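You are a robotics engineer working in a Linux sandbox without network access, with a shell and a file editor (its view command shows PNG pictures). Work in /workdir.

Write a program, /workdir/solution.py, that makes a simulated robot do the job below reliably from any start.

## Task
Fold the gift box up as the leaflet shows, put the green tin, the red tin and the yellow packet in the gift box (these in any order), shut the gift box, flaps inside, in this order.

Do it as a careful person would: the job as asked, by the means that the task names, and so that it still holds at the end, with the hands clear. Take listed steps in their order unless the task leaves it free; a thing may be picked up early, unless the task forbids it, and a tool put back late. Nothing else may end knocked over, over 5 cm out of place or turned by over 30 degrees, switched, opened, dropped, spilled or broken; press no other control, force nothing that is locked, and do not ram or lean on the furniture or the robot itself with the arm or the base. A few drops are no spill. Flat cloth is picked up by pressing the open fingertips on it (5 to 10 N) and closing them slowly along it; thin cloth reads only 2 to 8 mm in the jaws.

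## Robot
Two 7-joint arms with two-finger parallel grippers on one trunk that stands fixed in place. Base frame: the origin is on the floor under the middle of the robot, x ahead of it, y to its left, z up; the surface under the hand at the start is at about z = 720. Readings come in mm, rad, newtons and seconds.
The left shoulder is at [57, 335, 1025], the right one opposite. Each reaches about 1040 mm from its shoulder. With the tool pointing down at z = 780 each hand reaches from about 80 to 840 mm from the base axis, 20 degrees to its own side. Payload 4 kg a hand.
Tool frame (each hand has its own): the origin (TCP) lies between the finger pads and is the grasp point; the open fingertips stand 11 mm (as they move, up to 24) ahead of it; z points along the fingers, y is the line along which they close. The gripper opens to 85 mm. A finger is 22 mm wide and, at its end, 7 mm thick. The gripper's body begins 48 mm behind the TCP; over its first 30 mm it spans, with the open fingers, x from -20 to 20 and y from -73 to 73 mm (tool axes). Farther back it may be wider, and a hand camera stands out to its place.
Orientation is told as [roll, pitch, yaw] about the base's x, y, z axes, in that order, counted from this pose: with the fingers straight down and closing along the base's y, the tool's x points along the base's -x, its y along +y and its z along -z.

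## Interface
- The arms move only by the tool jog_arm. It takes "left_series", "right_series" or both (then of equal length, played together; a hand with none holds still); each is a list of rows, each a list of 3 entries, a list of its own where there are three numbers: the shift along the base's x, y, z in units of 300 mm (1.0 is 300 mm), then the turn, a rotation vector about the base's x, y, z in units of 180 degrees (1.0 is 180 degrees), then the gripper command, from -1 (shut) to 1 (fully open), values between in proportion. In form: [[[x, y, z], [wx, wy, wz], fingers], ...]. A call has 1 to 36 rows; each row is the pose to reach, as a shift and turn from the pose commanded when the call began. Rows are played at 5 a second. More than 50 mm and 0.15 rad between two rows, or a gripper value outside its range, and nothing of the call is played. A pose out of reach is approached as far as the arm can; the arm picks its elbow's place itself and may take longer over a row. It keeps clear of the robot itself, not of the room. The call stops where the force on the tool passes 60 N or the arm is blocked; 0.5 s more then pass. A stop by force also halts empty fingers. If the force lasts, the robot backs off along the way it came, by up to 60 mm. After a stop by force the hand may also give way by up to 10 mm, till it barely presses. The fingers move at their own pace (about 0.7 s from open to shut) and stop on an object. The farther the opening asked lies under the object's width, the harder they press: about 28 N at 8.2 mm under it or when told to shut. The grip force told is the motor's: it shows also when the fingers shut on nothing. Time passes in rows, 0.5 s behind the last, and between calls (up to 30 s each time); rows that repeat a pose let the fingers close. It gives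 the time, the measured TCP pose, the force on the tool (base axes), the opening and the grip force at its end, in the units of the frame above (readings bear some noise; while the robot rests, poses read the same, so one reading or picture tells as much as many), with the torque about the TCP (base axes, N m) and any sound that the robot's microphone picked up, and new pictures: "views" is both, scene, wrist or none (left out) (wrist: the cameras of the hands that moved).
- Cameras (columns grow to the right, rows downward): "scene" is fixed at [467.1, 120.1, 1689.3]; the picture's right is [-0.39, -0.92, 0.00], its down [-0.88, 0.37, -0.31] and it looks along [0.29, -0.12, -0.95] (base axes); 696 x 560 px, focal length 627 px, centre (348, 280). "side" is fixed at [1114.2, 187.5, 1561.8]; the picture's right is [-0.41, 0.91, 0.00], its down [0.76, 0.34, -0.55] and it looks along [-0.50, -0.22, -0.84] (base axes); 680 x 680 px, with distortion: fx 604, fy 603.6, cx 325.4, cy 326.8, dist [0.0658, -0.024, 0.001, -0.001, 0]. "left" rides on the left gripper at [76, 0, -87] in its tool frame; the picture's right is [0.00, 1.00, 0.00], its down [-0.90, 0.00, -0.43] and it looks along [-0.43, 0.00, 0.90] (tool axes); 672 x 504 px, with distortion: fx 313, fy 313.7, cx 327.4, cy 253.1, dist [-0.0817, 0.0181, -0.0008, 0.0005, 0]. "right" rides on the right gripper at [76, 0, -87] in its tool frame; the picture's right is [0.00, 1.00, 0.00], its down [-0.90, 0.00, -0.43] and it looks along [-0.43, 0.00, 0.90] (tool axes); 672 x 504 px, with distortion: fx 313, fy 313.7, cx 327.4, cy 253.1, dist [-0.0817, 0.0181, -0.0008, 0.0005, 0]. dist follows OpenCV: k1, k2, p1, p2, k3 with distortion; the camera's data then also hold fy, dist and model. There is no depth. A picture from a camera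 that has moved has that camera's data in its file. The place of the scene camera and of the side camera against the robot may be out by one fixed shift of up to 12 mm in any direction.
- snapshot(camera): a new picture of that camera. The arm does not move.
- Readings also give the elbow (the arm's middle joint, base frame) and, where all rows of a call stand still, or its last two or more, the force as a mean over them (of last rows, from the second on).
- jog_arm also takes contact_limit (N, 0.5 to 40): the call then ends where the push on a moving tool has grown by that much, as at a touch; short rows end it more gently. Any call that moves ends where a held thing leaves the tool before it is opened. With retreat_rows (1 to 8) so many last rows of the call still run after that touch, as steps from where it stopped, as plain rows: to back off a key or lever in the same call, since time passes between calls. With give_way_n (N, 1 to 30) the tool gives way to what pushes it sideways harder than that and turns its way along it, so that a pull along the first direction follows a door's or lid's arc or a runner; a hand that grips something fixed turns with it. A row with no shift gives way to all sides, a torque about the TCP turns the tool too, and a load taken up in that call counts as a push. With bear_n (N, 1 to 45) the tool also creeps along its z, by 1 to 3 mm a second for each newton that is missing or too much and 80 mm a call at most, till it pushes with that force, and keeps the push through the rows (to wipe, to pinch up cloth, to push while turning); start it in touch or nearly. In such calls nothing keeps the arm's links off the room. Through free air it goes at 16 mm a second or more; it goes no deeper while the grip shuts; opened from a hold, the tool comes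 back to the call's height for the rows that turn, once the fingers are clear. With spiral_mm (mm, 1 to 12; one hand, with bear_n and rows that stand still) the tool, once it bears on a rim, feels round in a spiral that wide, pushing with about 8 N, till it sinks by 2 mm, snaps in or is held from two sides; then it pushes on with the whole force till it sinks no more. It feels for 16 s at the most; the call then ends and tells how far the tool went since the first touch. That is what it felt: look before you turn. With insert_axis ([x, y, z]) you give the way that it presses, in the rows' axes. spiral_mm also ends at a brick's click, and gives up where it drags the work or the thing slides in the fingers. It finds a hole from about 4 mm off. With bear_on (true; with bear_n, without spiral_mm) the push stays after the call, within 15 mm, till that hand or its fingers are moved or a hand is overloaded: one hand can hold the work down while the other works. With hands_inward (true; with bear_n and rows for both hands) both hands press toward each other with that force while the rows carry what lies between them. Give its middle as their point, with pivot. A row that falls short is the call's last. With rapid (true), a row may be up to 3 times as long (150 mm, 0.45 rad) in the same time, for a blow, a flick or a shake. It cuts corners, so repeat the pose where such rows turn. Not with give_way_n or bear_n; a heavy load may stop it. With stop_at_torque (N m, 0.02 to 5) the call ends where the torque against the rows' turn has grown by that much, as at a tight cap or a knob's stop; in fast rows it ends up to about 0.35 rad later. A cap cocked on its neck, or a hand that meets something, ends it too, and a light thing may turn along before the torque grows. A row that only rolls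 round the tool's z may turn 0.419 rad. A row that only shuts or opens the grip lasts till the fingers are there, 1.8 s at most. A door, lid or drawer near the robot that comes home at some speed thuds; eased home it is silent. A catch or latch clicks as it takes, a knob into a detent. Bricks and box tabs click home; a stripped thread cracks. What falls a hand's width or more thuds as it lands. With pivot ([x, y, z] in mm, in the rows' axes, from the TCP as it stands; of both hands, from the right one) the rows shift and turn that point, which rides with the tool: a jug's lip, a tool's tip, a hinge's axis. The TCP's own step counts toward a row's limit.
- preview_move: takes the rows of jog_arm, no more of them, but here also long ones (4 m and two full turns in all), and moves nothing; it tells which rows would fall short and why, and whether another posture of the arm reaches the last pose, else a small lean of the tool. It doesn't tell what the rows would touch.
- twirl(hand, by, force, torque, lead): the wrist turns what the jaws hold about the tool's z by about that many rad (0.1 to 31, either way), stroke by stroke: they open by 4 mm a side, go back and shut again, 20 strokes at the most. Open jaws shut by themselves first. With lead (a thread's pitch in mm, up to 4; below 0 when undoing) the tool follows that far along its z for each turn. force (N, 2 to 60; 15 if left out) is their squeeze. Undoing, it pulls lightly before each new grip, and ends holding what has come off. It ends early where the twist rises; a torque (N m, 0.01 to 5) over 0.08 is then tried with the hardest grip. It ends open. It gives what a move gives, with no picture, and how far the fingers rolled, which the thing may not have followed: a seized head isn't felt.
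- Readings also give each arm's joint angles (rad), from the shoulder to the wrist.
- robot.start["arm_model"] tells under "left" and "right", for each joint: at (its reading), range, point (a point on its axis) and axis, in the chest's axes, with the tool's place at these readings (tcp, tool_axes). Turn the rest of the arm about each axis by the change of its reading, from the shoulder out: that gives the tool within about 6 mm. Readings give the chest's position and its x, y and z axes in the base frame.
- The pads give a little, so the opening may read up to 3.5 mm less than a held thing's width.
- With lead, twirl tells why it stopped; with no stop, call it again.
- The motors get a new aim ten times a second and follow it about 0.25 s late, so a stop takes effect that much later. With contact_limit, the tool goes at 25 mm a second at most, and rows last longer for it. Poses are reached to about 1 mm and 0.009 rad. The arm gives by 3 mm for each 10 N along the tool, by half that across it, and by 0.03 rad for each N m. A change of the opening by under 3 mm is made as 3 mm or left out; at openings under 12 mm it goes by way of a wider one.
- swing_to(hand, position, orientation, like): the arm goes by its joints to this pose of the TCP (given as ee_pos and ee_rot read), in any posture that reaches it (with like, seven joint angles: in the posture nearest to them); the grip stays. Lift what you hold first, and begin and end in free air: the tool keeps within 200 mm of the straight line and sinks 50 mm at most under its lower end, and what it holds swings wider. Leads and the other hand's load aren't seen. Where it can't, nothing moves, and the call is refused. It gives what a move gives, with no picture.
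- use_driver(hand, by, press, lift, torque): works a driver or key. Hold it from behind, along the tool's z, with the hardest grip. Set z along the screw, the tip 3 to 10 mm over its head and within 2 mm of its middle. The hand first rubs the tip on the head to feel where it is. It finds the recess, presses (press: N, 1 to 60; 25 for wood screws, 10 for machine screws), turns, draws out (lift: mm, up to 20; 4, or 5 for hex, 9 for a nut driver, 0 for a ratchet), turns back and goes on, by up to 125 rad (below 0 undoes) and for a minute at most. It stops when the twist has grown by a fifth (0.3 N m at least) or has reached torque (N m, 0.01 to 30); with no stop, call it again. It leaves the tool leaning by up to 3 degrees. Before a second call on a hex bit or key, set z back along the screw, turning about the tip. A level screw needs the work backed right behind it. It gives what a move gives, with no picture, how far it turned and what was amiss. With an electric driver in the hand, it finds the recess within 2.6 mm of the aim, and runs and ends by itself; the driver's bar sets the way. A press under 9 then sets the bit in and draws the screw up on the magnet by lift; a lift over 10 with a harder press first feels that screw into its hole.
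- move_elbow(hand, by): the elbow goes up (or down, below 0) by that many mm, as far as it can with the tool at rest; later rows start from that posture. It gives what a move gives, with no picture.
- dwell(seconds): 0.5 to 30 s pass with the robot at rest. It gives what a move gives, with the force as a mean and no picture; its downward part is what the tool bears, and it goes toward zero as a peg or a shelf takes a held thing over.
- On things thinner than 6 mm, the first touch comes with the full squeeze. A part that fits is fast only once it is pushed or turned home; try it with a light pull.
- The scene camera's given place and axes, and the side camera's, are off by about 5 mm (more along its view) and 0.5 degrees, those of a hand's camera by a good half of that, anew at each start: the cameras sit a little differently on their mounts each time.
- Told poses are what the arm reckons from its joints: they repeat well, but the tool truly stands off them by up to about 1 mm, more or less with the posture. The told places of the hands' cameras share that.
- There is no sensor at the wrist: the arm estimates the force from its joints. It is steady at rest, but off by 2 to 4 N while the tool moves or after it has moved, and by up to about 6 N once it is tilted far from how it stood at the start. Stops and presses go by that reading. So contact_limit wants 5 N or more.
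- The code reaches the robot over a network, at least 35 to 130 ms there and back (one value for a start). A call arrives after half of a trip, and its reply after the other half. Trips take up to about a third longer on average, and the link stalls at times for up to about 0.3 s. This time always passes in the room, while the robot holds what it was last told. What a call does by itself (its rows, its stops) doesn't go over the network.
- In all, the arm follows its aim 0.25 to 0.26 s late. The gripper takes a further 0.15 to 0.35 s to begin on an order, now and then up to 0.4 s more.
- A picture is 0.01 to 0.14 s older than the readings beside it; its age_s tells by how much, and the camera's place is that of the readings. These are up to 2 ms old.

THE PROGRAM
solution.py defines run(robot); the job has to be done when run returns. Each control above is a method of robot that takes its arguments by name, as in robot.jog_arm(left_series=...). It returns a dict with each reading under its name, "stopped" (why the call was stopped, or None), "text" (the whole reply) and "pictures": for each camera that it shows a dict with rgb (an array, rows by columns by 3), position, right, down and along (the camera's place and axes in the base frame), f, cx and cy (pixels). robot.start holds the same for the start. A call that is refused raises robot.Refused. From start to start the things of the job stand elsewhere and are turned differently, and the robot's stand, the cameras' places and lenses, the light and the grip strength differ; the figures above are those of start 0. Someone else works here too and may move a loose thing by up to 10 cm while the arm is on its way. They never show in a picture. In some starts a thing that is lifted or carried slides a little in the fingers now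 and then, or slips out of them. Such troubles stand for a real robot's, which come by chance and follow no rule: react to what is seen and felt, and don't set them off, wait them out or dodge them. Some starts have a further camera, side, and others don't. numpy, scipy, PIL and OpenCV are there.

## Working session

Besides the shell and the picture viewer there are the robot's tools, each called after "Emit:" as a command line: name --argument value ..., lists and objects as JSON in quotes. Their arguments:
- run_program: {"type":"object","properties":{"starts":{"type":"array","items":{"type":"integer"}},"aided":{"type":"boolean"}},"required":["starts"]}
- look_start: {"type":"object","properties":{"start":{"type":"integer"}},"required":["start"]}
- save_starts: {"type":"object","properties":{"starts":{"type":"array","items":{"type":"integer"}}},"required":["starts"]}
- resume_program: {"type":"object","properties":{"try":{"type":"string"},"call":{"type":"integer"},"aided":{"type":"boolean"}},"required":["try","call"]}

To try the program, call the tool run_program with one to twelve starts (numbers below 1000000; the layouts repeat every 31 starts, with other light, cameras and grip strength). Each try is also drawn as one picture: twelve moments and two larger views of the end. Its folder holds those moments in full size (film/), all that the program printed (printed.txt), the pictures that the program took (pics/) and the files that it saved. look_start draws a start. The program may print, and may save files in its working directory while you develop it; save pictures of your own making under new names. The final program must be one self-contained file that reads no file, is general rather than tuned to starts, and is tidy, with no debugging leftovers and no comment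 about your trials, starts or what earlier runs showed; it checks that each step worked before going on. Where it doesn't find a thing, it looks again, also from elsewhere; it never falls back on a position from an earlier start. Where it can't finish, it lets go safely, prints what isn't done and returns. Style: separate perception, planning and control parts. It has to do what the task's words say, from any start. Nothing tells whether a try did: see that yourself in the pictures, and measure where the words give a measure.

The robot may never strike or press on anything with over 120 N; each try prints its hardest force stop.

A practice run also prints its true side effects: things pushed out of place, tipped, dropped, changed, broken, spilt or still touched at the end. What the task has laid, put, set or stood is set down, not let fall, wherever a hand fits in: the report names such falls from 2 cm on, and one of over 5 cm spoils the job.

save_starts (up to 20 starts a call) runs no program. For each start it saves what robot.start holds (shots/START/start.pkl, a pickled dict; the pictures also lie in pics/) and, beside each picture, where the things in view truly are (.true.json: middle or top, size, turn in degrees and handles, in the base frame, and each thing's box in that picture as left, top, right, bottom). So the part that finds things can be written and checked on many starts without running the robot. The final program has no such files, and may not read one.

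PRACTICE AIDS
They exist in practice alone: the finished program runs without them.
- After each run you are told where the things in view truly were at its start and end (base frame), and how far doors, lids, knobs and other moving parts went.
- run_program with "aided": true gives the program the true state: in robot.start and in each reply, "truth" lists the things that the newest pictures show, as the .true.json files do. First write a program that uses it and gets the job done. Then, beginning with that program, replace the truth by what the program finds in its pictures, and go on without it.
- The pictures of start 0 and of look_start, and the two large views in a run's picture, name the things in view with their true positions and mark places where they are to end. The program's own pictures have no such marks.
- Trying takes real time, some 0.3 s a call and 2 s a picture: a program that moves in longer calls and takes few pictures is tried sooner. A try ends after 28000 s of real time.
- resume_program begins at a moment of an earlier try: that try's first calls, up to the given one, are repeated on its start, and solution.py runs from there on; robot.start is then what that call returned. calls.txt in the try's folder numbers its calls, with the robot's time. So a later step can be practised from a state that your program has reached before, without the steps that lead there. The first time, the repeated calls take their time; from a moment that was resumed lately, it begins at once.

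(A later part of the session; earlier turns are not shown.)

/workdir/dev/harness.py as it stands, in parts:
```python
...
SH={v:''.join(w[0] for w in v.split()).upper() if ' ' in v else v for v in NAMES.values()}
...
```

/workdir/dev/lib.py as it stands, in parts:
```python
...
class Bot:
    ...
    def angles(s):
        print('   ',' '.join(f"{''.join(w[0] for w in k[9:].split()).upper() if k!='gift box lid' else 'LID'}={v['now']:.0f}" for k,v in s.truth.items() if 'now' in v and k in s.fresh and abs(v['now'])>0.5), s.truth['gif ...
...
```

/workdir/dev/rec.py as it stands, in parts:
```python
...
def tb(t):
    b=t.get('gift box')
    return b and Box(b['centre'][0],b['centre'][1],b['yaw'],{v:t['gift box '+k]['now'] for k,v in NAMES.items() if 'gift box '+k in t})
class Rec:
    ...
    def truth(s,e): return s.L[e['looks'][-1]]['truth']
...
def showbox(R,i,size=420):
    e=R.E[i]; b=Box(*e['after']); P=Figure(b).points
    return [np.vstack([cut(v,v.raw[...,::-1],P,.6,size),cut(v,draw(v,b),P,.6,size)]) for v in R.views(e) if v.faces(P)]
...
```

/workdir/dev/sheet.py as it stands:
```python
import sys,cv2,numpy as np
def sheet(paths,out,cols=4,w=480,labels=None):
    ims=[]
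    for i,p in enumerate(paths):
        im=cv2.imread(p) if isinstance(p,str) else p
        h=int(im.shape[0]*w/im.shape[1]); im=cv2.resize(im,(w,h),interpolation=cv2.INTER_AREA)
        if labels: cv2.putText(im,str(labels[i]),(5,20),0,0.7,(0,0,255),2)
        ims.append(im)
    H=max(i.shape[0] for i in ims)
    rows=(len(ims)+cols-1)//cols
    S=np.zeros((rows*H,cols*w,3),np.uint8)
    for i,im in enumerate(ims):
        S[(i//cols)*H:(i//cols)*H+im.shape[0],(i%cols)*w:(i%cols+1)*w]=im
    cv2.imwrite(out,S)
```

Emit:
run_program --starts '[124,125,132,136,140,141]' --aided true

```text
start 124: the program ran to its end; ended at 1977 s after 938 calls; force stops 0; side effects: gift moringa was dropped, not set down; green tin was let fall 7 cm into its place; picture: runs/059_start124/film.png
truly, at the start (base frame, mm): gift box middle [633.0, -45.0, 721.0], turned -161.0 degrees; green tin middle [710.0, 205.0, 735.0], turned 84.0 degrees; gift box inside top [634.0, -47.0, 723.0], turned -161.0 degrees; red tin middle [805.0, 196.0, 735.0], turned 84.0 degrees; yellow packet middle [904.0, 185.0, 735.0], turned 84.0 degrees; gift box right side middle [526.0, -83.0, 721.0], turned to -0.0 degrees (shut 90.0, open 0.0); gift box right back ear middle [560.0, -179.0, 721.0], turned to 0.0 degrees (shut 90.0, open 0.0); gift box back wall middle [667.0, -143.0, 721.0], turned to -0.0 degrees (shut 90.0, open 0.0); gift box right front ear middle [493.0, 14.0, 721.0], turned to -0.0 degrees (shut 90.0, open 0.0); gift box right lid wing middle [604.0, -272.0, 721.0], turned to 0.0 degrees (shut 90.0, open 0.0); gift box front wall middle [599.0, 52.0, 721.0], turned to -0.0 degrees (shut 90.0, open 0.0); gift box lid middle [700.0, -235.0, 721.0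], turned to 0.0 degrees (shut 90.0, open 0.0); gift box wall top middle [589.0, 80.0, 721.0], turned to -0.0 degrees (shut 90.0, open 0.0); gift box inner wall middle [580.0, 108.0, 721.0], turned to -0.0 degrees (shut 90.0, open 0.0); gift box left side middle [740.0, -8.0, 721.0], turned to -0.0 degrees (shut 90.0, open 0.0); gift box left back ear middle [774.0, -105.0, 721.0], turned to 0.0 degrees (shut 90.0, open 0.0)
truly, at the end (base frame, mm): gift box middle [579.0, -64.0, 721.0], turned -180.0 degrees; green tin middle [622.0, -103.0, 732.0], turned -98.0 degrees; gift box inside top [579.0, -65.0, 723.0], turned -180.0 degrees; red tin middle [621.0, -39.0, 732.0], turned 102.0 degrees; yellow packet middle [545.0, -65.0, 732.0], turned 0.0 degrees
truly, parts that move: gift box right side turns from 90 (shut) to 0 (open) degrees: -0 at the start, -0 to 150.9 on the way, 90.1 at the end; gift box right back ear turns from 90 (shut) to 0 (open) degrees: 0 at the start, -44.9 to 151.6 on the way, 89.3 at the end; gift box back wall turns from 90 (shut) to 0 (open) degrees: -0 at the start, -0.7 to 90.5 on the way, 49.4 at the end; gift box right front ear turns from 90 (shut) to 0 (open) degrees: -0 at the start, -44.9 to 148.9 on the way, 89.6 at the end; gift box right lid wing turns from 90 (shut) to 0 (open) degrees: 0 at the start, -0.5 to 155.4 on the way, 92.4 at the end; gift box front wall turns from 90 (shut) to 0 (open) degrees: -0 at the start, -0 to 90.5 on the way, 89.5 at the end; gift box lid turns from 90 (shut) to 0 (open) degrees: 0 at the start, -0.4 to 88.7 on the way, 52.3 at the end; gift box wall top turns from 90 (shut) to 0 (open) degrees: -0 at the start, -0 to 114.7 on the way, 94 at the end
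FAULT before fold the near side
[29] While trying to fold the near side: the box has been moved
fold the near side x2 [81]
FAULT drop green tin 6
[530] While trying to put the green tin in: the green tin was not carried to the box
put the yellow packet in x2 [666]
FAULT lid notuck
[936] Stopped: could not shut the lid. Not done: shut the box.

start 125: the program ran to its end; ended at 1927 s after 825 calls; force stops 0; side effects: none; picture: runs/059_start125/film.png
truly, at the start (base frame, mm): gift box middle [611.0, -228.0, 721.0], turned -167.0 degrees; green tin middle [767.0, 274.0, 735.0], turned -20.0 degrees; gift box inside top [612.0, -229.0, 723.0], turned -167.0 degrees; red tin middle [735.0, 185.0, 735.0], turned -20.0 degrees; yellow packet middle [702.0, 90.0, 735.0], turned -20.0 degrees; gift box right side middle [501.0, -253.0, 721.0], turned to -0.0 degrees (shut 90.0, open 0.0); gift box right front ear middle [478.0, -153.0, 721.0], turned to -0.0 degrees (shut 90.0, open 0.0); gift box front wall middle [588.0, -127.0, 721.0], turned to -0.0 degrees (shut 90.0, open 0.0); gift box wall top middle [581.0, -98.0, 721.0], turned to -0.0 degrees (shut 90.0, open 0.0); gift box right back ear middle [524.0, -353.0, 721.0], turned to 0.0 degrees (shut 90.0, open 0.0); gift box back wall middle [635.0, -328.0, 721.0], turned to -0.0 degrees (shut 90.0, open 0.0); gift box inner wall middle [574.0, -69.0, 721.0], turned to -0.0 degrees (shut 90.0, open 0.0); gift box left side middle [721.0, -202.0, 721.0], turned to -0.0 degrees (shut 90.0, open 0.0); gift box left front ear middle [698.0, -102.0, 721.0], turned to -0.0 degrees (shut 90.0, open 0.0); gift box left back ear middle [744.0, -302.0, 721.0], turned to 0.0 degrees (shut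 90.0, open 0.0); gift box lid middle [657.0, -424.0, 721.0], turned to 0.0 degrees (shut 90.0, open 0.0)
truly, at the end (base frame, mm): gift box middle [526.0, -68.0, 721.0], turned 180.0 degrees; green tin middle [575.0, -104.0, 732.0], turned -18.0 degrees; gift box inside top [526.0, -70.0, 723.0], turned 180.0 degrees; red tin middle [571.0, -44.0, 732.0], turned 63.0 degrees; yellow packet middle [498.0, -69.0, 732.0], turned -1.0 degrees; gift box right front ear middle [469.0, 5.0, 748.0], turned to 89.6 degrees (shut 90.0, open 0.0); gift box wall top middle [526.0, 5.0, 774.0], turned to 90.9 degrees (shut 90.0, open 0.0); gift box front wall middle [526.0, 9.0, 748.0], turned to 89.5 degrees (shut 90.0, open 0.0)
truly, parts that move: gift box right side turns from 90 (shut) to 0 (open) degrees: -0 at the start, -0 to 147.2 on the way, 89.4 at the end; gift box right front ear turns from 90 (shut) to 0 (open) degrees: -0 at the start, -29.4 to 149 on the way, 89.6 at the end; gift box front wall turns from 90 (shut) to 0 (open) degrees: -0 at the start, -0 to 90.5 on the way, 89.5 at the end; gift box wall top turns from 90 (shut) to 0 (open) degrees: -0 at the start, -0 to 109.1 on the way, 90.9 at the end; gift box right back ear turns from 90 (shut) to 0 (open) degrees: 0 at the start, -29.4 to 151.2 on the way, 89.5 at the end; gift box back wall turns from 90 (shut) to 0 (open) degrees: -0 at the start, -0.8 to 90.5 on the way, 87.7 at the end; gift box inner wall turns from 90 (shut) to 0 (open) degrees: -0 at the start, -0 to 108.6 on the way, 88.4 at the end; gift box left side turns from 90 (shut) to 0 (open) degrees: -0 at the start, -0 to 146.7 on the way, 89.4 at the end
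FAULT before fold the far front ear
[179] While trying to fold the far front ear: the box has been moved
fold the far front ear x2 [239]
FAULT drop red tin 4
[553] While trying to put the red tin in: the red tin was not carried to the box
[573] While trying to put the red tin in: stopped in row 4 (left hand): the force on the tool changed by as much as was asked; the commanded pose now lies o
[593] While trying to put the red tin in: stopped in row 4 (left hand): the force on the tool changed by as much as was asked; the commanded pose now lies o
[613] While trying to put the red tin in: stopped in row 4 (left hand): the force on the tool changed by as much as was asked; the commanded pose now lies o
[633] While trying to put the red tin in: stopped in row 4 (left hand): the force on the tool changed by as much as was asked; the commanded pose now lies o
[653] While trying to put the red tin in: stopped in row 7 (left hand): the force on the tool changed by as much as was asked; the commanded pose now lies o
put the red tin in x8 [723]
FAULT lid abort
[761] While trying to shut the lid: injected
shut the lid x2 [823]

start 132: the program ran to its end; ended at 1461 s after 602 calls; force stops 0; side effects: gift packet was dropped, not set down; yellow packet was let fall 6 cm into its place; picture: runs/059_start132/film.png
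truly, at the start (base frame, mm): gift box middle [500.0, -244.0, 721.0], turned -179.0 degrees; green tin middle [465.0, 134.0, 735.0], turned 63.0 degrees; gift box inside top [500.0, -246.0, 723.0], turned -179.0 degrees; red tin middle [550.0, 91.0, 735.0], turned 63.0 degrees; yellow packet middle [639.0, 45.0, 735.0], turned 63.0 degrees; narrow parts board middle [554.0, 89.0, 723.0], turned 63.0 degrees; gift box right side middle [387.0, -245.0, 721.0], turned to -0.0 degrees (shut 90.0, open 0.0); gift box front wall middle [499.0, -141.0, 721.0], turned to -0.0 degrees (shut 90.0, open 0.0); gift box back wall middle [501.0, -347.0, 721.0], turned to -0.0 degrees (shut 90.0, open 0.0); gift box left side middle [614.0, -243.0, 721.0], turned to -0.0 degrees (shut 90.0, open 0.0); gift box wall top middle [499.0, -111.0, 721.0], turned to -0.0 degrees (shut 90.0, open 0.0); gift box right front ear middle [386.0, -143.0, 721.0], turned to -0.0 degrees (shut 90.0, open 0.0); gift box right back ear middle [388.0, -348.0, 721.0], turned to 0.0 degrees (shut 90.0, open 0.0); gift box inner wall middle [499.0, -82.0, 721.0], turned to 0.0 degrees (shut 90.0, open 0.0); gift box left front ear middle [613.0, -141.0, 721.0], turned to -0.0 degrees (shut 90.0, open 0.0); gift box left back ear middle [614.0, -346.0, 721.0], turned to 0.0 degrees (shut 90.0, open 0.0)
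truly, at the end (base frame, mm): gift box middle [486.0, -119.0, 721.0], turned -179.0 degrees; green tin middle [531.0, -159.0, 732.0], turned 87.0 degrees; gift box inside top [486.0, -121.0, 723.0], turned -179.0 degrees; red tin middle [529.0, -95.0, 732.0], turned 90.0 degrees; yellow packet middle [476.0, -92.0, 743.0], turned 17.0 degrees; narrow parts board middle [554.0, 89.0, 723.0], turned 63.0 degrees; gift box right back ear middle [430.0, -193.0, 748.0], turned to 89.5 degrees (shut 90.0, open 0.0); gift box back wall middle [487.0, -197.0, 748.0], turned to 87.7 degrees (shut 90.0, open 0.0)
truly, parts that move: gift box right side turns from 90 (shut) to 0 (open) degrees: -0 at the start, -0 to 149.7 on the way, 89.7 at the end; gift box front wall turns from 90 (shut) to 0 (open) degrees: -0 at the start, -0 to 90.5 on the way, 89.5 at the end; gift box back wall turns from 90 (shut) to 0 (open) degrees: -0 at the start, -0.6 to 90.5 on the way, 87.7 at the end; gift box left side turns from 90 (shut) to 0 (open) degrees: -0 at the start, -0 to 147.3 on the way, 89.7 at the end; gift box wall top turns from 90 (shut) to 0 (open) degrees: -0 at the start, -0 to 114.9 on the way, 94.1 at the end; gift box right front ear turns from 90 (shut) to 0 (open) degrees: -0 at the start, -40.4 to 150.3 on the way, 89.6 at the end; gift box right back ear turns from 90 (shut) to 0 (open) degrees: 0 at the start, -40.3 to 149.2 on the way, 89.5 at the end; gift box inner wall turns from 90 (shut) to 0 (open) degrees: 0 at the start, 0 to 108.7 on the way, 85.2 at the end
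FAULT before slide the box
[51] While trying to slide the box: the wall is not in the fingers
slide the box x2 [83]
FAULT drop yellow packet 6
[557] While trying to put the yellow packet in: the yellow packet was not carried to the box

start 136: the program ran to its end; ended at 1595 s after 634 calls; force stops 0; side effects: none; picture: runs/059_start136/film.png
truly, at the start (base frame, mm): gift box middle [593.0, -228.0, 721.0], turned 165.0 degrees; green tin middle [837.0, 119.0, 735.0], turned -83.0 degrees; gift box inside top [592.0, -229.0, 723.0], turned 165.0 degrees; red tin middle [743.0, 108.0, 735.0], turned -83.0 degrees; yellow packet middle [644.0, 95.0, 735.0], turned -83.0 degrees; gift box right back ear middle [457.0, -298.0, 721.0], turned to 0.0 degrees (shut 90.0, open 0.0); gift box right side middle [483.0, -199.0, 721.0], turned to -0.0 degrees (shut 90.0, open 0.0); gift box right lid wing middle [442.0, -400.0, 721.0], turned to 0.0 degrees (shut 90.0, open 0.0); gift box back wall middle [567.0, -328.0, 721.0], turned to -0.0 degrees (shut 90.0, open 0.0); gift box lid middle [542.0, -422.0, 721.0], turned to -0.0 degrees (shut 90.0, open 0.0); narrow parts board middle [738.0, 107.0, 723.0], turned -83.0 degrees; gift box right front ear middle [509.0, -100.0, 721.0], turned to -0.0 degrees (shut 90.0, open 0.0); gift box left back ear middle [676.0, -355.0, 721.0], turned to 0.0 degrees (shut 90.0, open 0.0); gift box lid flap middle [518.0, -513.0, 721.0], turned to 0.0 degrees (shut 90.0, open 0.0); gift box front wall middle [619.0, -128.0, 721.0], turned to -0.0 degrees (shut 90.0, open 0.0); gift box inner wall middle [634.0, -70.0, 721.0], turned to -0.0 degrees (shut 90.0, open 0.0)
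truly, at the end (base frame, mm): gift box middle [529.0, -69.0, 721.0], turned 180.0 degrees; green tin middle [574.0, -109.0, 732.0], turned -68.0 degrees; gift box inside top [529.0, -70.0, 723.0], turned 180.0 degrees; red tin middle [574.0, -45.0, 732.0], turned -66.0 degrees; yellow packet middle [501.0, -70.0, 732.0], turned -180.0 degrees; gift box right front ear middle [472.0, 5.0, 748.0], turned to 89.6 degrees (shut 90.0, open 0.0); gift box wall top middle [529.0, 5.0, 774.0], turned to 94.1 degrees (shut 90.0, open 0.0); gift box front wall middle [529.0, 8.0, 748.0], turned to 89.5 degrees (shut 90.0, open 0.0)
truly, parts that move: gift box right back ear turns from 90 (shut) to 0 (open) degrees: 0 at the start, -31.1 to 149.9 on the way, 89.5 at the end; gift box right side turns from 90 (shut) to 0 (open) degrees: -0 at the start, -0 to 147.6 on the way, 89.7 at the end; gift box right lid wing turns from 90 (shut) to 0 (open) degrees: 0 at the start, -1.1 to 162.4 on the way, 96.5 at the end; gift box back wall turns from 90 (shut) to 0 (open) degrees: -0 at the start, -0.9 to 90.5 on the way, 87.7 at the end; gift box lid turns from 90 (shut) to 0 (open) degrees: -0 at the start, -0.4 to 93.1 on the way, 93.1 at the end; gift box right front ear turns from 90 (shut) to 0 (open) degrees: -0 at the start, -31.2 to 148.8 on the way, 89.6 at the end; gift box left back ear turns from 90 (shut) to 0 (open) degrees: 0 at the start, -27.9 to 150.1 on the way, 89.5 at the end; gift box lid flap turns from 90 (shut) to 0 (open) degrees: 0 at the start, 0 to 107 on the way, 86.6 at the end
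FAULT before fold the near wing
[332] While trying to fold the near wing: the box has been moved
fold the near wing x2 [394]

start 140: the program ran to its end; ended at 1611 s after 673 calls; force stops 0; side effects: none; picture: runs/059_start140/film.png
truly, at the start (base frame, mm): gift box middle [638.0, -196.0, 721.0], turned 157.0 degrees; green tin middle [792.0, 76.0, 735.0], turned -126.0 degrees; gift box inside top [637.0, -197.0, 723.0], turned 157.0 degrees; red tin middle [715.0, 132.0, 735.0], turned -126.0 degrees; yellow packet middle [634.0, 191.0, 735.0], turned -126.0 degrees; gift box right back ear middle [494.0, -246.0, 721.0], turned to 0.0 degrees (shut 90.0, open 0.0); gift box right side middle [533.0, -152.0, 721.0], turned to -0.0 degrees (shut 90.0, open 0.0); gift box back wall middle [597.0, -291.0, 721.0], turned to -0.0 degrees (shut 90.0, open 0.0); gift box right lid wing middle [464.0, -344.0, 721.0], turned to 0.0 degrees (shut 90.0, open 0.0); gift box right front ear middle [573.0, -57.0, 721.0], turned to -0.0 degrees (shut 90.0, open 0.0); gift box lid middle [559.0, -381.0, 721.0], turned to 0.0 degrees (shut 90.0, open 0.0); gift box front wall middle [678.0, -101.0, 721.0], turned to -0.0 degrees (shut 90.0, open 0.0); gift box wall top middle [689.0, -73.0, 721.0], turned to -0.0 degrees (shut 90.0, open 0.0); gift box left back ear middle [702.0, -334.0, 721.0], turned to 0.0 degrees (shut 90.0, open 0.0); gift box left side middle [742.0, -240.0, 721.0], turned to -0.0 degrees (shut 90.0, open 0.0); gift box inner wall middle [701.0, -46.0, 721.0], turned to -0.0 degrees (shut 90.0, open 0.0)
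truly, at the end (base frame, mm): gift box middle [528.0, -90.0, 721.0], turned 180.0 degrees; green tin middle [573.0, -131.0, 732.0], turned -113.0 degrees; gift box inside top [528.0, -92.0, 723.0], turned 180.0 degrees; red tin middle [572.0, -67.0, 732.0], turned -118.0 degrees; yellow packet middle [496.0, -93.0, 732.0], turned 180.0 degrees
truly, parts that move: gift box right back ear turns from 90 (shut) to 0 (open) degrees: 0 at the start, -38.3 to 150.5 on the way, 89.5 at the end; gift box right side turns from 90 (shut) to 0 (open) degrees: -0 at the start, -0 to 149.2 on the way, 89.5 at the end; gift box back wall turns from 90 (shut) to 0 (open) degrees: -0 at the start, -1.3 to 90.5 on the way, 87.7 at the end; gift box right lid wing turns from 90 (shut) to 0 (open) degrees: 0 at the start, -0.5 to 165.6 on the way, 98 at the end; gift box right front ear turns from 90 (shut) to 0 (open) degrees: -0 at the start, -38.3 to 149.7 on the way, 89.6 at the end; gift box lid turns from 90 (shut) to 0 (open) degrees: 0 at the start, -0.5 to 93 on the way, 93 at the end; gift box front wall turns from 90 (shut) to 0 (open) degrees: -0 at the start, -0 to 90.5 on the way, 89.5 at the end; gift box wall top turns from 90 (shut) to 0 (open) degrees: -0 at the start, -0 to 113.2 on the way, 92.6 at the end
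FAULT before put the red tin in
[514] While trying to put the red tin in: the box has been moved
put the red tin in x3 [591]
FAULT drop yellow packet 3
[604] While trying to put the yellow packet in: the yellow packet was not carried to the box
put the yellow packet in x2 [637]

start 141: the program ran to its end; ended at 1547 s after 642 calls; force stops 0; side effects: gift roselle was dropped, not set down; red tin was let fall 7 cm into its place; picture: runs/059_start141/film.png
truly, at the start (base frame, mm): gift box middle [641.0, -48.0, 721.0], turned 149.0 degrees; green tin middle [718.0, 246.0, 735.0], turned -81.0 degrees; gift box inside top [640.0, -50.0, 723.0], turned 149.0 degrees; red tin middle [624.0, 232.0, 735.0], turned -81.0 degrees; yellow packet middle [525.0, 217.0, 735.0], turned -81.0 degrees; narrow parts board middle [619.0, 231.0, 723.0], turned -81.0 degrees; gift box right back ear middle [491.0, -78.0, 721.0], turned to 0.0 degrees (shut 90.0, open 0.0); gift box right lid wing middle [448.0, -171.0, 721.0], turned to 0.0 degrees (shut 90.0, open 0.0); gift box right side middle [544.0, 10.0, 721.0], turned to -0.0 degrees (shut 90.0, open 0.0); gift box back wall middle [588.0, -137.0, 721.0], turned to -0.0 degrees (shut 90.0, open 0.0); gift box right front ear middle [597.0, 98.0, 721.0], turned to -0.0 degrees (shut 90.0, open 0.0); gift box lid middle [537.0, -221.0, 721.0], turned to -0.0 degrees (shut 90.0, open 0.0); gift box lid flap middle [489.0, -301.0, 721.0], turned to 0.0 degrees (shut 90.0, open 0.0); gift box inner wall middle [725.0, 91.0, 721.0], turned to -0.0 degrees (shut 90.0, open 0.0); gift box wall top middle [709.0, 66.0, 721.0], turned to -0.0 degrees (shut 90.0, open 0.0); gift box left lid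 wing middle [623.0, -276.0, 721.0], turned to 0.0 degrees (shut 90.0, open 0.0)
truly, at the end (base frame, mm): gift box middle [527.0, -64.0, 721.0], turned 180.0 degrees; green tin middle [570.0, -104.0, 732.0], turned -70.0 degrees; gift box inside top [527.0, -66.0, 723.0], turned 180.0 degrees; red tin middle [570.0, -40.0, 732.0], turned 87.0 degrees; yellow packet middle [494.0, -66.0, 732.0], turned -179.0 degrees; narrow parts board middle [619.0, 231.0, 723.0], turned -81.0 degrees; gift box right front ear middle [470.0, 9.0, 748.0], turned to 89.6 degrees (shut 90.0, open 0.0); gift box wall top middle [527.0, 9.0, 774.0], turned to 92.9 degrees (shut 90.0, open 0.0); gift box front wall middle [527.0, 12.0, 748.0], turned to 89.5 degrees (shut 90.0, open 0.0); gift box inner wall middle [527.0, 5.0, 748.0], turned to 86.3 degrees (shut 90.0, open 0.0)
truly, parts that move: gift box right back ear turns from 90 (shut) to 0 (open) degrees: 0 at the start, -45.4 to 150.8 on the way, 89.5 at the end; gift box right lid wing turns from 90 (shut) to 0 (open) degrees: 0 at the start, -1.1 to 164 on the way, 97.5 at the end; gift box right side turns from 90 (shut) to 0 (open) degrees: -0 at the start, -0 to 151 on the way, 89.8 at the end; gift box back wall turns from 90 (shut) to 0 (open) degrees: -0 at the start, -0.6 to 90.5 on the way, 87.7 at the end; gift box right front ear turns from 90 (shut) to 0 (open) degrees: -0 at the start, -45.5 to 150.4 on the way, 89.6 at the end; gift box lid turns from 90 (shut) to 0 (open) degrees: -0 at the start, -0.5 to 93 on the way, 93 at the end; gift box lid flap turns from 90 (shut) to 0 (open) degrees: 0 at the start, 0 to 107.3 on the way, 86.7 at the end; gift box inner wall turns from 90 (shut) to 0 (open) degrees: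 -0 at the start, -0.1 to 109 on the way, 86.3 at the end
FAULT drop red tin 6
[492] While trying to put the red tin in: the red tin was not carried to the box
FAULT before shut the lid
[573] While trying to shut the lid: the box has been moved
shut the lid x2 [640]
```

```bash
cd /workdir; grep '^#' runs/059_start136/log.txt | grep -A200 "TRY put the green tin in 1" | grep -v "red tin \[\|packet \[" | head -24 | cut -c1-150; echo; grep -h '^# ITEM' runs/059_*/log.txt | grep err | sed 's/.*err//' | tr -d '[]' | awk '{e=sqrt($1*$1+$2*$2); print int(e)}' | sort -n | uniq -c | tr '\n' ' '; grep -h '^# ITEM' runs/059_*/log.txt | grep -c None; grep -A400 "TRY shut the lid 1" runs/059_start124/log.txt | cut -c1-175 | head -64;  grep "READ.*shut" runs/059_start124/log.txt
```

```text
# TRY put the green tin in 1 [486]
# ITEM e56 green tin [841. 117. 726.] [-309. -190.] err [ 4.3 -2.1  0. ]
# ITEM e59 green tin [839. 120. 726.] [-307. -193.] err [2.1 1.4 0. ]
# ITEM e62 green tin [839. 121. 726.] [-306. -193.] err [1.7 1.7 0. ]
# GLANCE e65 True 531,-70,180 err 1.0,-0.1,-0.5
# READ e66 [510] put the green tin in True 531,-70,180 err 1.1,0.1,-0.4 
# ITEM e67 green tin [526. -73. 723.] [5. 3.] err [-0.  0.  0.]
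# TRY put the green tin in 2 [510]
# ITEM e70 green tin [526. -73. 723.] [5. 3.] err [-0.  0.  0.]
# ITEM e73 green tin [528. -73. 723.] [3. 3.] err [1.8 0.4 0. ]
# ITEM e76 green tin [528. -72. 723.] [4. 3.] err [1.6 0.5 0. ]
# READ e79 [530] put the green tin in True 531,-70,180 err 1.2,-0.0,-0.4 
# ITEM e80 green tin [ 574. -112.  723.] [-43.  42.] err [ 0.1 -1.9  0. ]
# TRY put the red tin in 1 [530]
# ITEM e82 green tin [ 574. -112.  723.] [-43.  42.] err [ 0.1 -1.9  0. ]
# ITEM e85 green tin [ 575. -110.  723.] [-44.  40.] err [0.9 0.1 0. ]
# ITEM e88 green tin [ 576. -113.  723.] [-45.  43.] err [ 1.9 -3.3  0. ]
# GLANCE e90 True 531,-70,180 err 1.2,-0.0,-0.4
# READ e91 [554] put the red tin in True 531,-70,180 err 1.1,0.1,-0.5 
# ITEM e93 green tin [ 574. -112.  723.] [-43.  41.] err [-0.2 -1.6  0. ]
# TRY put the red tin in 2 [554]
# ITEM e96 green tin [ 574. -112.  723.] [-43.  41.] err [-0.2 -1.6  0. ]
# ITEM e99 green tin [ 575. -110.  723.] [-44.  40.] err [ 0.8 -0.3  0. ]
# ITEM e102 green tin [ 575. -110.  723.] [-44.  40.] err [ 1.1 -0.2  0. ]

     72 0     176 1     143 2      42 3      10 4       1 5       2 8       1 9       1 11       1 12       1 13 2
# TRY shut the lid 1 [666]
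[667] t=1428.4 jog_arm Rx9 | l p=580.1,60.6,980.1 F=-0.5,2.5,-0.5 w=85.1/0 | r p=379.8,-559.7,980.6 F=-0.8,0.3,-0.3 w=85.1/0 
[668] t=1441.8 swing_to left | l p=580.4,22.2,910.3 F=0.2,-0.6,-1.8 w=85.1/0 | r p=379.8,-559.8,980.5 F=-0.9,-0.2,0.2 w=85.1/0 
# GLANCE e125 True 582,-69,181 err -1.2,1.7,-0.2
[673] t=1443.7 jog_arm Lx4 | l p=580.8,21.7,866.4 F=-1.0,0.4,-2.7 w=0.0/27 | r p=379.8,-559.9,980.5 F=-0.7,-0.2,0.0 w=85.1/0 
[674] t=1446.7 jog_arm Lx7 | l p=580.5,21.7,804.8 F=-1.7,1.1,-1.6 w=0.0/27 | r p=379.8,-559.8,980.5 F=-0.7,0.2,0.1 w=85.1/0 
[675] t=1447.9 jog_arm Lx3 | l p=581.1,21.4,793.6 F=-3.9,3.1,7.7 w=0.0/24 | r p=379.5,-559.8,980.7 F=-0.9,-0.2,0.0 w=85.1/0 
[676] t=1448.8 jog_arm Lx2 | l p=581.0,21.4,793.3 F=-5.1,3.5,16.5 w=0.0/23 | r p=379.4,-559.8,980.7 F=-0.6,-0.2,0.2 w=85.1/0 
[677] t=1451.2 jog_arm Rx9 | l p=581.1,21.4,793.3 F=-5.3,3.5,16.8 w=0.0/23 | r p=586.1,-389.6,911.2 F=-3.8,2.3,1.2 w=12.0/0 
# GLANCE e126 True 582,-69,181 err -1.2,1.7,-0.2
[681] t=1457.6 jog_arm Rx27 | l p=581.3,21.6,793.2 F=-4.4,3.6,16.5 w=0.0/23 | r p=582.7,-144.4,792.7 F=-1.0,-0.2,1.5 w=63.9/1 
[682] t=1460.0 jog_arm Lx7 | l p=580.9,-0.4,892.5 F=0.7,1.4,0.5 w=0.0/26 | r p=582.5,-143.2,793.2 F=-2.6,1.2,3.0 w=62.1/2 
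[683] t=1461.0 jog_arm Lx2 | l p=580.7,30.5,947.1 F=-0.9,1.4,-3.1 w=0.0/27 | r p=582.5,-143.4,792.9 F=-2.1,0.8,2.5 w=61.6/1 
[684] t=1462.1 jog_arm Rx3 | l p=580.8,30.0,946.5 F=-0.6,1.4,-3.1 w=0.0/27 | r p=582.7,-141.8,792.5 F=-3.3,1.3,3.0 w=62.1/1 
[685] t=1463.3 jog_arm Rx3 | l p=580.8,30.1,946.5 F=-0.7,1.2,-3.3 w=0.0/26 | r p=582.9,-139.6,791.9 F=-3.1,0.7,1.3 w=61.6/1 
[686] t=1464.4 jog_arm Rx3 | l p=580.8,30.3,946.4 F=-0.4,1.4,-3.4 w=0.0/27 | r p=582.7,-136.3,790.9 F=-1.8,1.0,3.5 w=59.1/2 
[687] t=1465.6 jog_arm Rx3 | l p=580.8,30.1,946.5 F=-0.1,2.0,-3.2 w=0.0/27 | r p=582.8,-133.6,789.5 F=-1.5,0.9,2.8 w=56.4/1 
[688] t=1466.8 jog_arm Lx3 | l p=580.4,46.8,856.9 F=-0.4,0.7,-1.1 w=0.0/26 | r p=582.8,-133.6,789.5 F=-1.8,0.4,2.9 w=56.4/2 
[689] t=1469.1 jog_arm Lx9 Rx9 | l p=581.6,-19.3,805.9 F=-0.3,0.3,6.1 w=0.0/23 | r p=583.3,-131.0,786.3 F=-1.7,1.6,0.6 w=53.6/0 
[690] t=1479.7 dwell  | l p=581.7,-18.5,804.6 F=0.1,0.8,4.7 w=0.0/23 | r p=583.4,-131.0,786.4 F=-1.6,1.7,0.9 w=53.6/0 
[691] t=1481.0 jog_arm Rx3 | l p=581.7,-18.5,804.5 F=0.2,0.8,4.5 w=0.0/23 | r p=583.1,-163.1,859.3 F=-0.4,1.9,-0.2 w=69.7/0 
[692] t=1483.7 jog_arm Lx11 | l p=581.4,-20.9,904.7 F=0.2,0.8,-2.1 w=0.0/27 | r p=583.1,-163.1,859.3 F=-0.3,1.7,-0.4 w=69.7/0 
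[693] t=1484.8 jog_arm Rx2 | l p=581.5,-20.8,904.6 F=0.3,0.8,-2.1 w=0.0/23 | r p=583.6,-163.5,911.0 F=-1.7,1.3,-0.8 w=69.7/0 
[694] t=1486.4 jog_arm Rx4 | l p=581.4,-20.9,904.7 F=-0.3,0.7,-1.3 w=0.0/23 | r p=584.2,-269.7,981.1 F=0.0,0.1,0.3 w=85.1/0 
[695] t=1487.1 jog_arm Lx1 | l p=581.2,-20.5,910.5 F=-0.1,0.9,-1.2 w=0.0/23 | r p=584.4,-269.4,980.7 F=-0.1,0.1,0.1 w=85.1/0 
[697] t=1490.1 jog_arm Lx11 | l p=379.7,360.2,980.7 F=-0.4,0.1,-1.2 w=0.0/27 | r p=584.5,-269.4,980.4 F=-0.2,-0.4,0.3 w=85.1/0 
[698] t=1502.3 swing_to left | l p=580.3,60.1,979.7 F=-0.2,0.7,-0.1 w=0.0/26 | r p=584.5,-269.5,980.6 F=-0.3,-0.7,0.7 w=85.1/0 
[699] t=1504.0 jog_arm Lx1 Rx1 | l p=580.2,60.3,980.4 F=0.2,0.3,-0.4 w=85.1/0 | r p=584.5,-269.4,980.6 F=0.0,-0.4,0.7 w=85.1/0 
# READ e127 [703] shut the lid True 581,-56,181 err -0.9,1.9,0.1 back=46/50 lid=53/52
[704] t=1508.0 jog_arm Rx9 | l p=580.3,60.5,980.3 F=0.4,0.7,-0.7 w=85.1/0 | r p=380.0,-559.5,980.2 F=-0.4,1.2,0.7 w=85.1/0 
[705] t=1509.7 jog_arm Lx3 | l p=580.2,19.3,909.6 F=0.7,1.0,-0.4 w=49.9/0 | r p=381.2,-558.8,980.1 F=-0.4,0.8,1.0 w=85.1/0 
# GLANCE e128 True 581,-56,181 err -0.9,1.9,0.1
[710] t=1511.5 jog_arm Lx4 | l p=579.9,19.0,838.7 F=-1.6,1.5,-0.1 w=49.9/0 | r p=380.5,-559.7,980.0 F=0.0,0.7,1.0 w=85.1/0 
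[711] t=1514.9 jog_arm Lx7 | l p=579.8,19.2,768.2 F=-1.8,0.2,0.5 w=49.9/0 | r p=380.6,-559.6,980.1 F=-0.1,0.7,0.9 w=85.1/0 
[712] t=1517.3 jog_arm Lx7 | l p=580.1,18.9,772.0 F=-1.0,0.7,0.5 w=9.7/33 | r p=380.5,-559.6,980.1 F=0.0,0.7,1.1 w=85.1/0 
[713] t=1520.0 jog_arm Lx11 | l p=576.0,5.0,771.8 F=0.1,1.4,1.3 w=9.7/33 | r p=380.6,-559.6,980.1 F=0.0,0.9,1.0 w=85.1/0 
[714] t=1522.4 jog_arm Lx7 | l p=576.3,5.4,831.8 F=0.8,2.3,-0.5 w=30.4/0 | r p=380.6,-559.6,980.0 F=0.1,0.8,0.7 w=85.1/0 
[715] t=1523.4 jog_arm Lx2 | l p=575.5,4.9,910.3 F=0.0,2.4,-2.2 w=30.4/0 | r p=380.6,-559.6,980.0 F=0.2,1.2,0.7 w=85.1/0 
[716] t=1525.1 jog_arm Lx3 | l p=576.2,60.2,980.1 F=-1.5,1.9,-0.3 w=85.1/0 | r p=380.7,-559.5,980.1 F=0.1,0.7,1.1 w=85.1/0 
[717] t=1528.2 jog_arm Rx9 | l p=576.1,60.0,979.9 F=-1.1,1.5,-0.1 w=85.1/0 | r p=576.4,-270.7,980.7 F=0.0,0.3,1.4 w=85.1/0 
[718] t=1529.7 jog_arm Lx1 Rx1 | l p=576.1,59.9,980.0 F=-1.1,1.5,-0.1 w=85.1/0 | r p=576.4,-270.5,980.6 F=-0.3,0.0,1.3 w=85.1/0 
# READ e129 [722] shut the lid True 577,-67,181 err -1.2,1.8,0.5 
# TRY shut the lid 2 [722]
[723] t=1532.6 jog_arm Rx9 | l p=576.1,59.9,979.9 F=-0.4,1.2,0.1 w=85.1/0 | r p=380.0,-559.9,980.2 F=-0.5,1.2,0.2 w=85.1/0 
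[724] t=1546.1 swing_to left | l p=576.3,24.1,909.7 F=1.1,1.5,-0.1 w=85.1/0 | r p=380.2,-559.7,980.3 F=0.0,0.2,-0.7 w=85.1/0 
# GLANCE e130 True 577,-67,181 err -1.2,1.8,0.5
[729] t=1547.9 jog_arm Lx4 | l p=576.1,23.5,866.1 F=0.9,1.4,-0.2 w=0.0/20 | r p=380.2,-559.8,980.3 F=0.0,0.2,-0.3 w=85.1/0 
[730] t=1550.9 jog_arm Lx7 | l p=575.4,23.7,804.4 F=-1.2,-0.4,-0.5 w=0.0/19 | r p=380.2,-559.8,980.3 F=0.3,0.1,-0.5 w=85.1/0 
[731] t=1552.1 jog_arm Lx3 | l p=576.3,23.4,793.6 F=-3.5,2.1,9.6 w=0.0/23 | r p=380.0,-559.7,980.4 F=0.1,0.4,-0.4 w=85.1/0 
[732] t=1553.0 jog_arm Lx2 | l p=576.2,23.3,793.4 F=-3.4,2.1,16.2 w=0.0/23 | r p=379.8,-559.8,980.4 F=0.1,0.2,-0.1 w=85.1/0 
[733] t=1555.6 jog_arm Rx9 | l p=576.3,23.7,793.4 F=-3.3,2.1,15.9 w=0.0/23 | r p=579.4,-374.0,910.7 F=-2.6,3.5,-0.1 w=12.0/0 
# GLANCE e131 True 577,-67,181 err -1.2,1.8,0.5
[737] t=1561.9 jog_arm Rx27 | l p=576.4,23.7,793.3 F=-3.2,2.3,15.7 w=0.0/23 | r p=577.6,-141.5,793.3 F=-1.5,0.6,4.2 w=65.1/0 
[738] t=1563.8 jog_arm Lx7 | l p=576.5,2.1,901.7 F=-0.6,1.1,-1.1 w=0.0/20 | r p=577.6,-141.7,793.1 F=-2.3,0.4,3.8 w=65.1/0 
[739] t=1565.0 jog_arm Lx3 Rx3 | l p=576.4,0.2,876.4 F=0.7,0.4,-1.5 w=0.0/23 | r p=577.6,-141.5,793.1 F=-2.4,0.3,3.9 w=65.1/0 
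[740] t=1566.2 jog_arm Lx3 Rx3 | l p=575.9,2.9,864.8 F=0.5,1.2,-0.9 w=0.0/23 | r p=577.3,-140.2,793.0 F=-1.4,1.2,2.9 w=65.1/0 
[741] t=1567.3 jog_arm Lx3 Rx3 | l p=575.9,2.8,851.1 F=-1.3,0.8,-0.7 w=0.0/23 | r p=577.4,-138.8,793.0 F=-2.9,0.7,3.5 w=63.9/0 
[742] t=1568.5 jog_arm Lx3 Rx3 | l p=576.6,2.3,835.5 F=-2.1,2.1,-0.4 w=0.0/23 | r p=577.6,-137.3,791.8 F=-2.4,1.1,3.1 w=62.8/0 
[743] t=1569.6 jog_arm Lx3 Rx3 | l p=575.5,5.0,824.3 F=-1.0,1.4,-0.7 w=0.0/22 | r p=577.5,-134.9,791.3 F=-2.9,0.7,3.6 w=62.3/0 
[744] t=1570.8 jog_arm Lx3 Rx3 | l p=576.2,8.8,811.5 F=-0.6,1.2,-0.7 w=0.0/23 | r p=577.8,-133.3,790.8 F=-2.0,-0.5,3.4 w=61.2/0 
[745] t=1571.9 jog_arm Lx3 Rx3 | l p=576.9,12.6,802.4 F=-1.2,0.2,6.1 w=0.0/23 | r p=577.9,-131.5,789.4 F=-2.9,0.9,3.2 w=59.1/0 
[746] t=1573.8 jog_arm Lx4 | l p=575.7,48.6,857.7 F=0.7,1.5,-1.7 w=0.0/20 | r p=577.9,-131.8,789.7 F=-2.6,0.4,3.3 w=59.1/0 
[747] t=1576.2 jog_arm Lx9 Rx9 | l p=577.3,-17.1,804.7 F=-1.4,1.0,7.3 w=0.0/23 | r p=578.2,-128.9,788.4 F=-1.4,0.0,4.1 w=56.4/0 
[748] t=1586.7 dwell  | l p=577.3,-17.0,804.3 F=-1.1,1.2,6.8 w=0.0/23 | r p=578.3,-128.7,788.5 F=-1.2,0.2,4.0 w=55.9/0 
# READ e127 [703] shut the lid True 581,-56,181 err -0.9,1.9,0.1 back=46/50 lid=53/52
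# READ e129 [722] shut the lid True 577,-67,181 err -1.2,1.8,0.5 
# READ e132 [761] shut the lid True 577,-65,180 err -0.8,1.9,0.5 back=47/50 lid=57/52
# READ e135 [801] shut the lid True 577,-63,181 err -1.6,1.4,0.6 back=47/49 lid=56/52
# READ e138 [840] shut the lid True 579,-61,181 err -1.4,1.1,0.5 back=47/49 lid=56/52
# READ e140 [859] shut the lid True 576,-66,180 err -1.6,1.0,0.4 
# READ e143 [896] shut the lid True 577,-64,180 err -1.0,1.0,0.3 back=47/50 lid=57/53
# READ e146 [936] shut the lid True 577,-62,180 err -1.6,1.6,0.3 back=47/49 lid=56/52
```

```bash
cd /workdir; grep -A400 "TRY shut the lid 1" runs/059_start136/log.txt | cut -c1-175 | sed -n 10,26p; python - <<'E'
import sys; sys.path.insert(0,'dev')
from rec import *
R=Rec('059_124')
for i in (124,127,132,135,146):
    e=R.E[i]; T=tb(R.truth(e)); print(i,e['kind'],{SH[n]:(round(e['after'][3][n]),round(T.angles[n])) for n in ('back','lid','flap','near wing','far wing','near back ear','far back ear','top','inner')})
ims=showbox(R,127,380)
cv2.imwrite('dev/a.png',np.hstack([i[:380] for i in ims]))
E
```

```text
# GLANCE e119 True 531,-70,180 err 1.2,-0.2,-0.5
[611] t=1541.2 jog_arm Rx27 | l p=532.1,21.3,794.2 F=-2.0,-1.2,18.2 w=0.0/9 | r p=530.5,-144.6,793.8 F=0.0,-1.4,3.7 w=62.1/2 
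[612] t=1543.2 jog_arm Lx7 | l p=531.5,-1.4,893.7 F=0.8,-2.4,0.6 w=0.0/16 | r p=530.5,-144.7,793.4 F=-0.8,-1.5,3.4 w=62.1/2 
[613] t=1544.4 jog_arm Lx3 Rx3 | l p=531.8,-2.3,877.0 F=-0.2,-1.5,2.5 w=0.0/11 | r p=530.5,-144.7,792.7 F=0.3,-1.2,2.0 w=61.6/0 
[614] t=1545.6 jog_arm Lx3 Rx3 | l p=532.2,-0.4,865.8 F=1.0,-0.6,4.6 w=0.0/10 | r p=530.5,-143.8,792.5 F=-1.5,-1.7,1.5 w=62.1/1 
[615] t=1546.8 jog_arm Lx3 Rx3 | l p=532.2,1.2,851.4 F=0.4,1.0,3.7 w=0.0/10 | r p=531.3,-142.8,792.0 F=-0.1,-3.0,0.9 w=62.1/1 
[616] t=1548.0 jog_arm Lx3 Rx3 | l p=531.9,1.4,836.4 F=-0.7,1.4,3.6 w=0.0/10 | r p=531.1,-142.1,790.7 F=-0.4,-3.9,0.1 w=60.5/2 
[617] t=1549.2 jog_arm Lx3 Rx3 | l p=532.2,3.7,824.0 F=1.0,2.0,3.7 w=0.0/10 | r p=530.9,-140.0,789.8 F=-1.3,-5.1,1.1 w=60.5/2 
[618] t=1550.4 jog_arm Lx3 Rx3 | l p=531.9,7.4,811.8 F=-0.2,1.9,2.1 w=0.0/10 | r p=530.9,-138.1,788.9 F=-0.9,-3.7,-0.4 w=58.3/2 
[619] t=1551.6 jog_arm Lx3 Rx3 | l p=532.0,11.1,798.9 F=-0.4,1.7,6.1 w=0.0/10 | r p=530.7,-135.7,787.9 F=-0.6,-3.0,-0.9 w=58.3/2 
[620] t=1553.2 jog_arm Lx4 | l p=532.1,46.3,858.3 F=0.6,-2.8,1.5 w=0.0/16 | r p=530.6,-133.9,788.4 F=0.5,1.0,1.1 w=57.2/0 
[621] t=1555.5 jog_arm Lx9 Rx9 | l p=531.8,-18.9,800.1 F=1.2,-2.1,1.6 w=0.0/16 | r p=530.3,-132.0,786.0 F=0.3,0.1,-0.2 w=54.3/0 
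[622] t=1566.2 dwell  | l p=531.9,-18.9,800.2 F=1.2,-2.1,1.6 w=0.0/17 | r p=530.3,-131.9,786.1 F=0.1,0.2,-0.2 w=54.3/0 
[623] t=1567.4 jog_arm Rx3 | l p=531.9,-18.9,800.2 F=0.7,-2.1,1.3 w=0.0/17 | r p=529.5,-164.8,859.3 F=-1.1,0.4,1.9 w=69.1/0 
[624] t=1570.2 jog_arm Lx11 | l p=531.5,-21.8,905.0 F=-0.2,-2.3,1.2 w=0.0/17 | r p=529.7,-164.6,859.3 F=-0.9,0.4,0.9 w=69.1/0 
[625] t=1571.2 jog_arm Rx2 | l p=531.5,-22.0,904.4 F=0.4,-2.8,1.3 w=0.0/16 | r p=529.6,-164.7,911.1 F=0.4,0.9,-0.3 w=69.1/0 
[626] t=1572.8 jog_arm Rx4 | l p=531.6,-22.0,904.4 F=0.2,-3.0,1.1 w=0.0/16 | r p=529.6,-270.0,981.0 F=-0.2,1.4,-1.4 w=85.3/0 
124 item {'back': (38, 39), 'lid': (0, 0), 'flap': (58, 59), 'NW': (92, 93), 'FW': (100, 100), 'NBE': (84, 90), 'FBE': (90, 89), 'top': (91, 94), 'inner': (90, 85)}
127 read {'back': (46, 50), 'lid': (53, 52), 'flap': (60, 34), 'NW': (92, 93), 'FW': (93, 100), 'NBE': (84, 90), 'FBE': (90, 89), 'top': (91, 94), 'inner': (90, 85)}
132 read {'back': (47, 50), 'lid': (57, 52), 'flap': (31, 30), 'NW': (92, 93), 'FW': (102, 100), 'NBE': (84, 89), 'FBE': (90, 89), 'top': (91, 94), 'inner': (90, 85)}
135 read {'back': (47, 49), 'lid': (56, 52), 'flap': (23, 27), 'NW': (92, 93), 'FW': (101, 100), 'NBE': (84, 89), 'FBE': (89, 89), 'top': (91, 94), 'inner': (90, 85)}
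146 read {'back': (47, 49), 'lid': (56, 52), 'flap': (19, 25), 'NW': (92, 92), 'FW': (101, 99), 'NBE': (84, 89), 'FBE': (89, 89), 'top': (91, 94), 'inner': (90, 85)}
```

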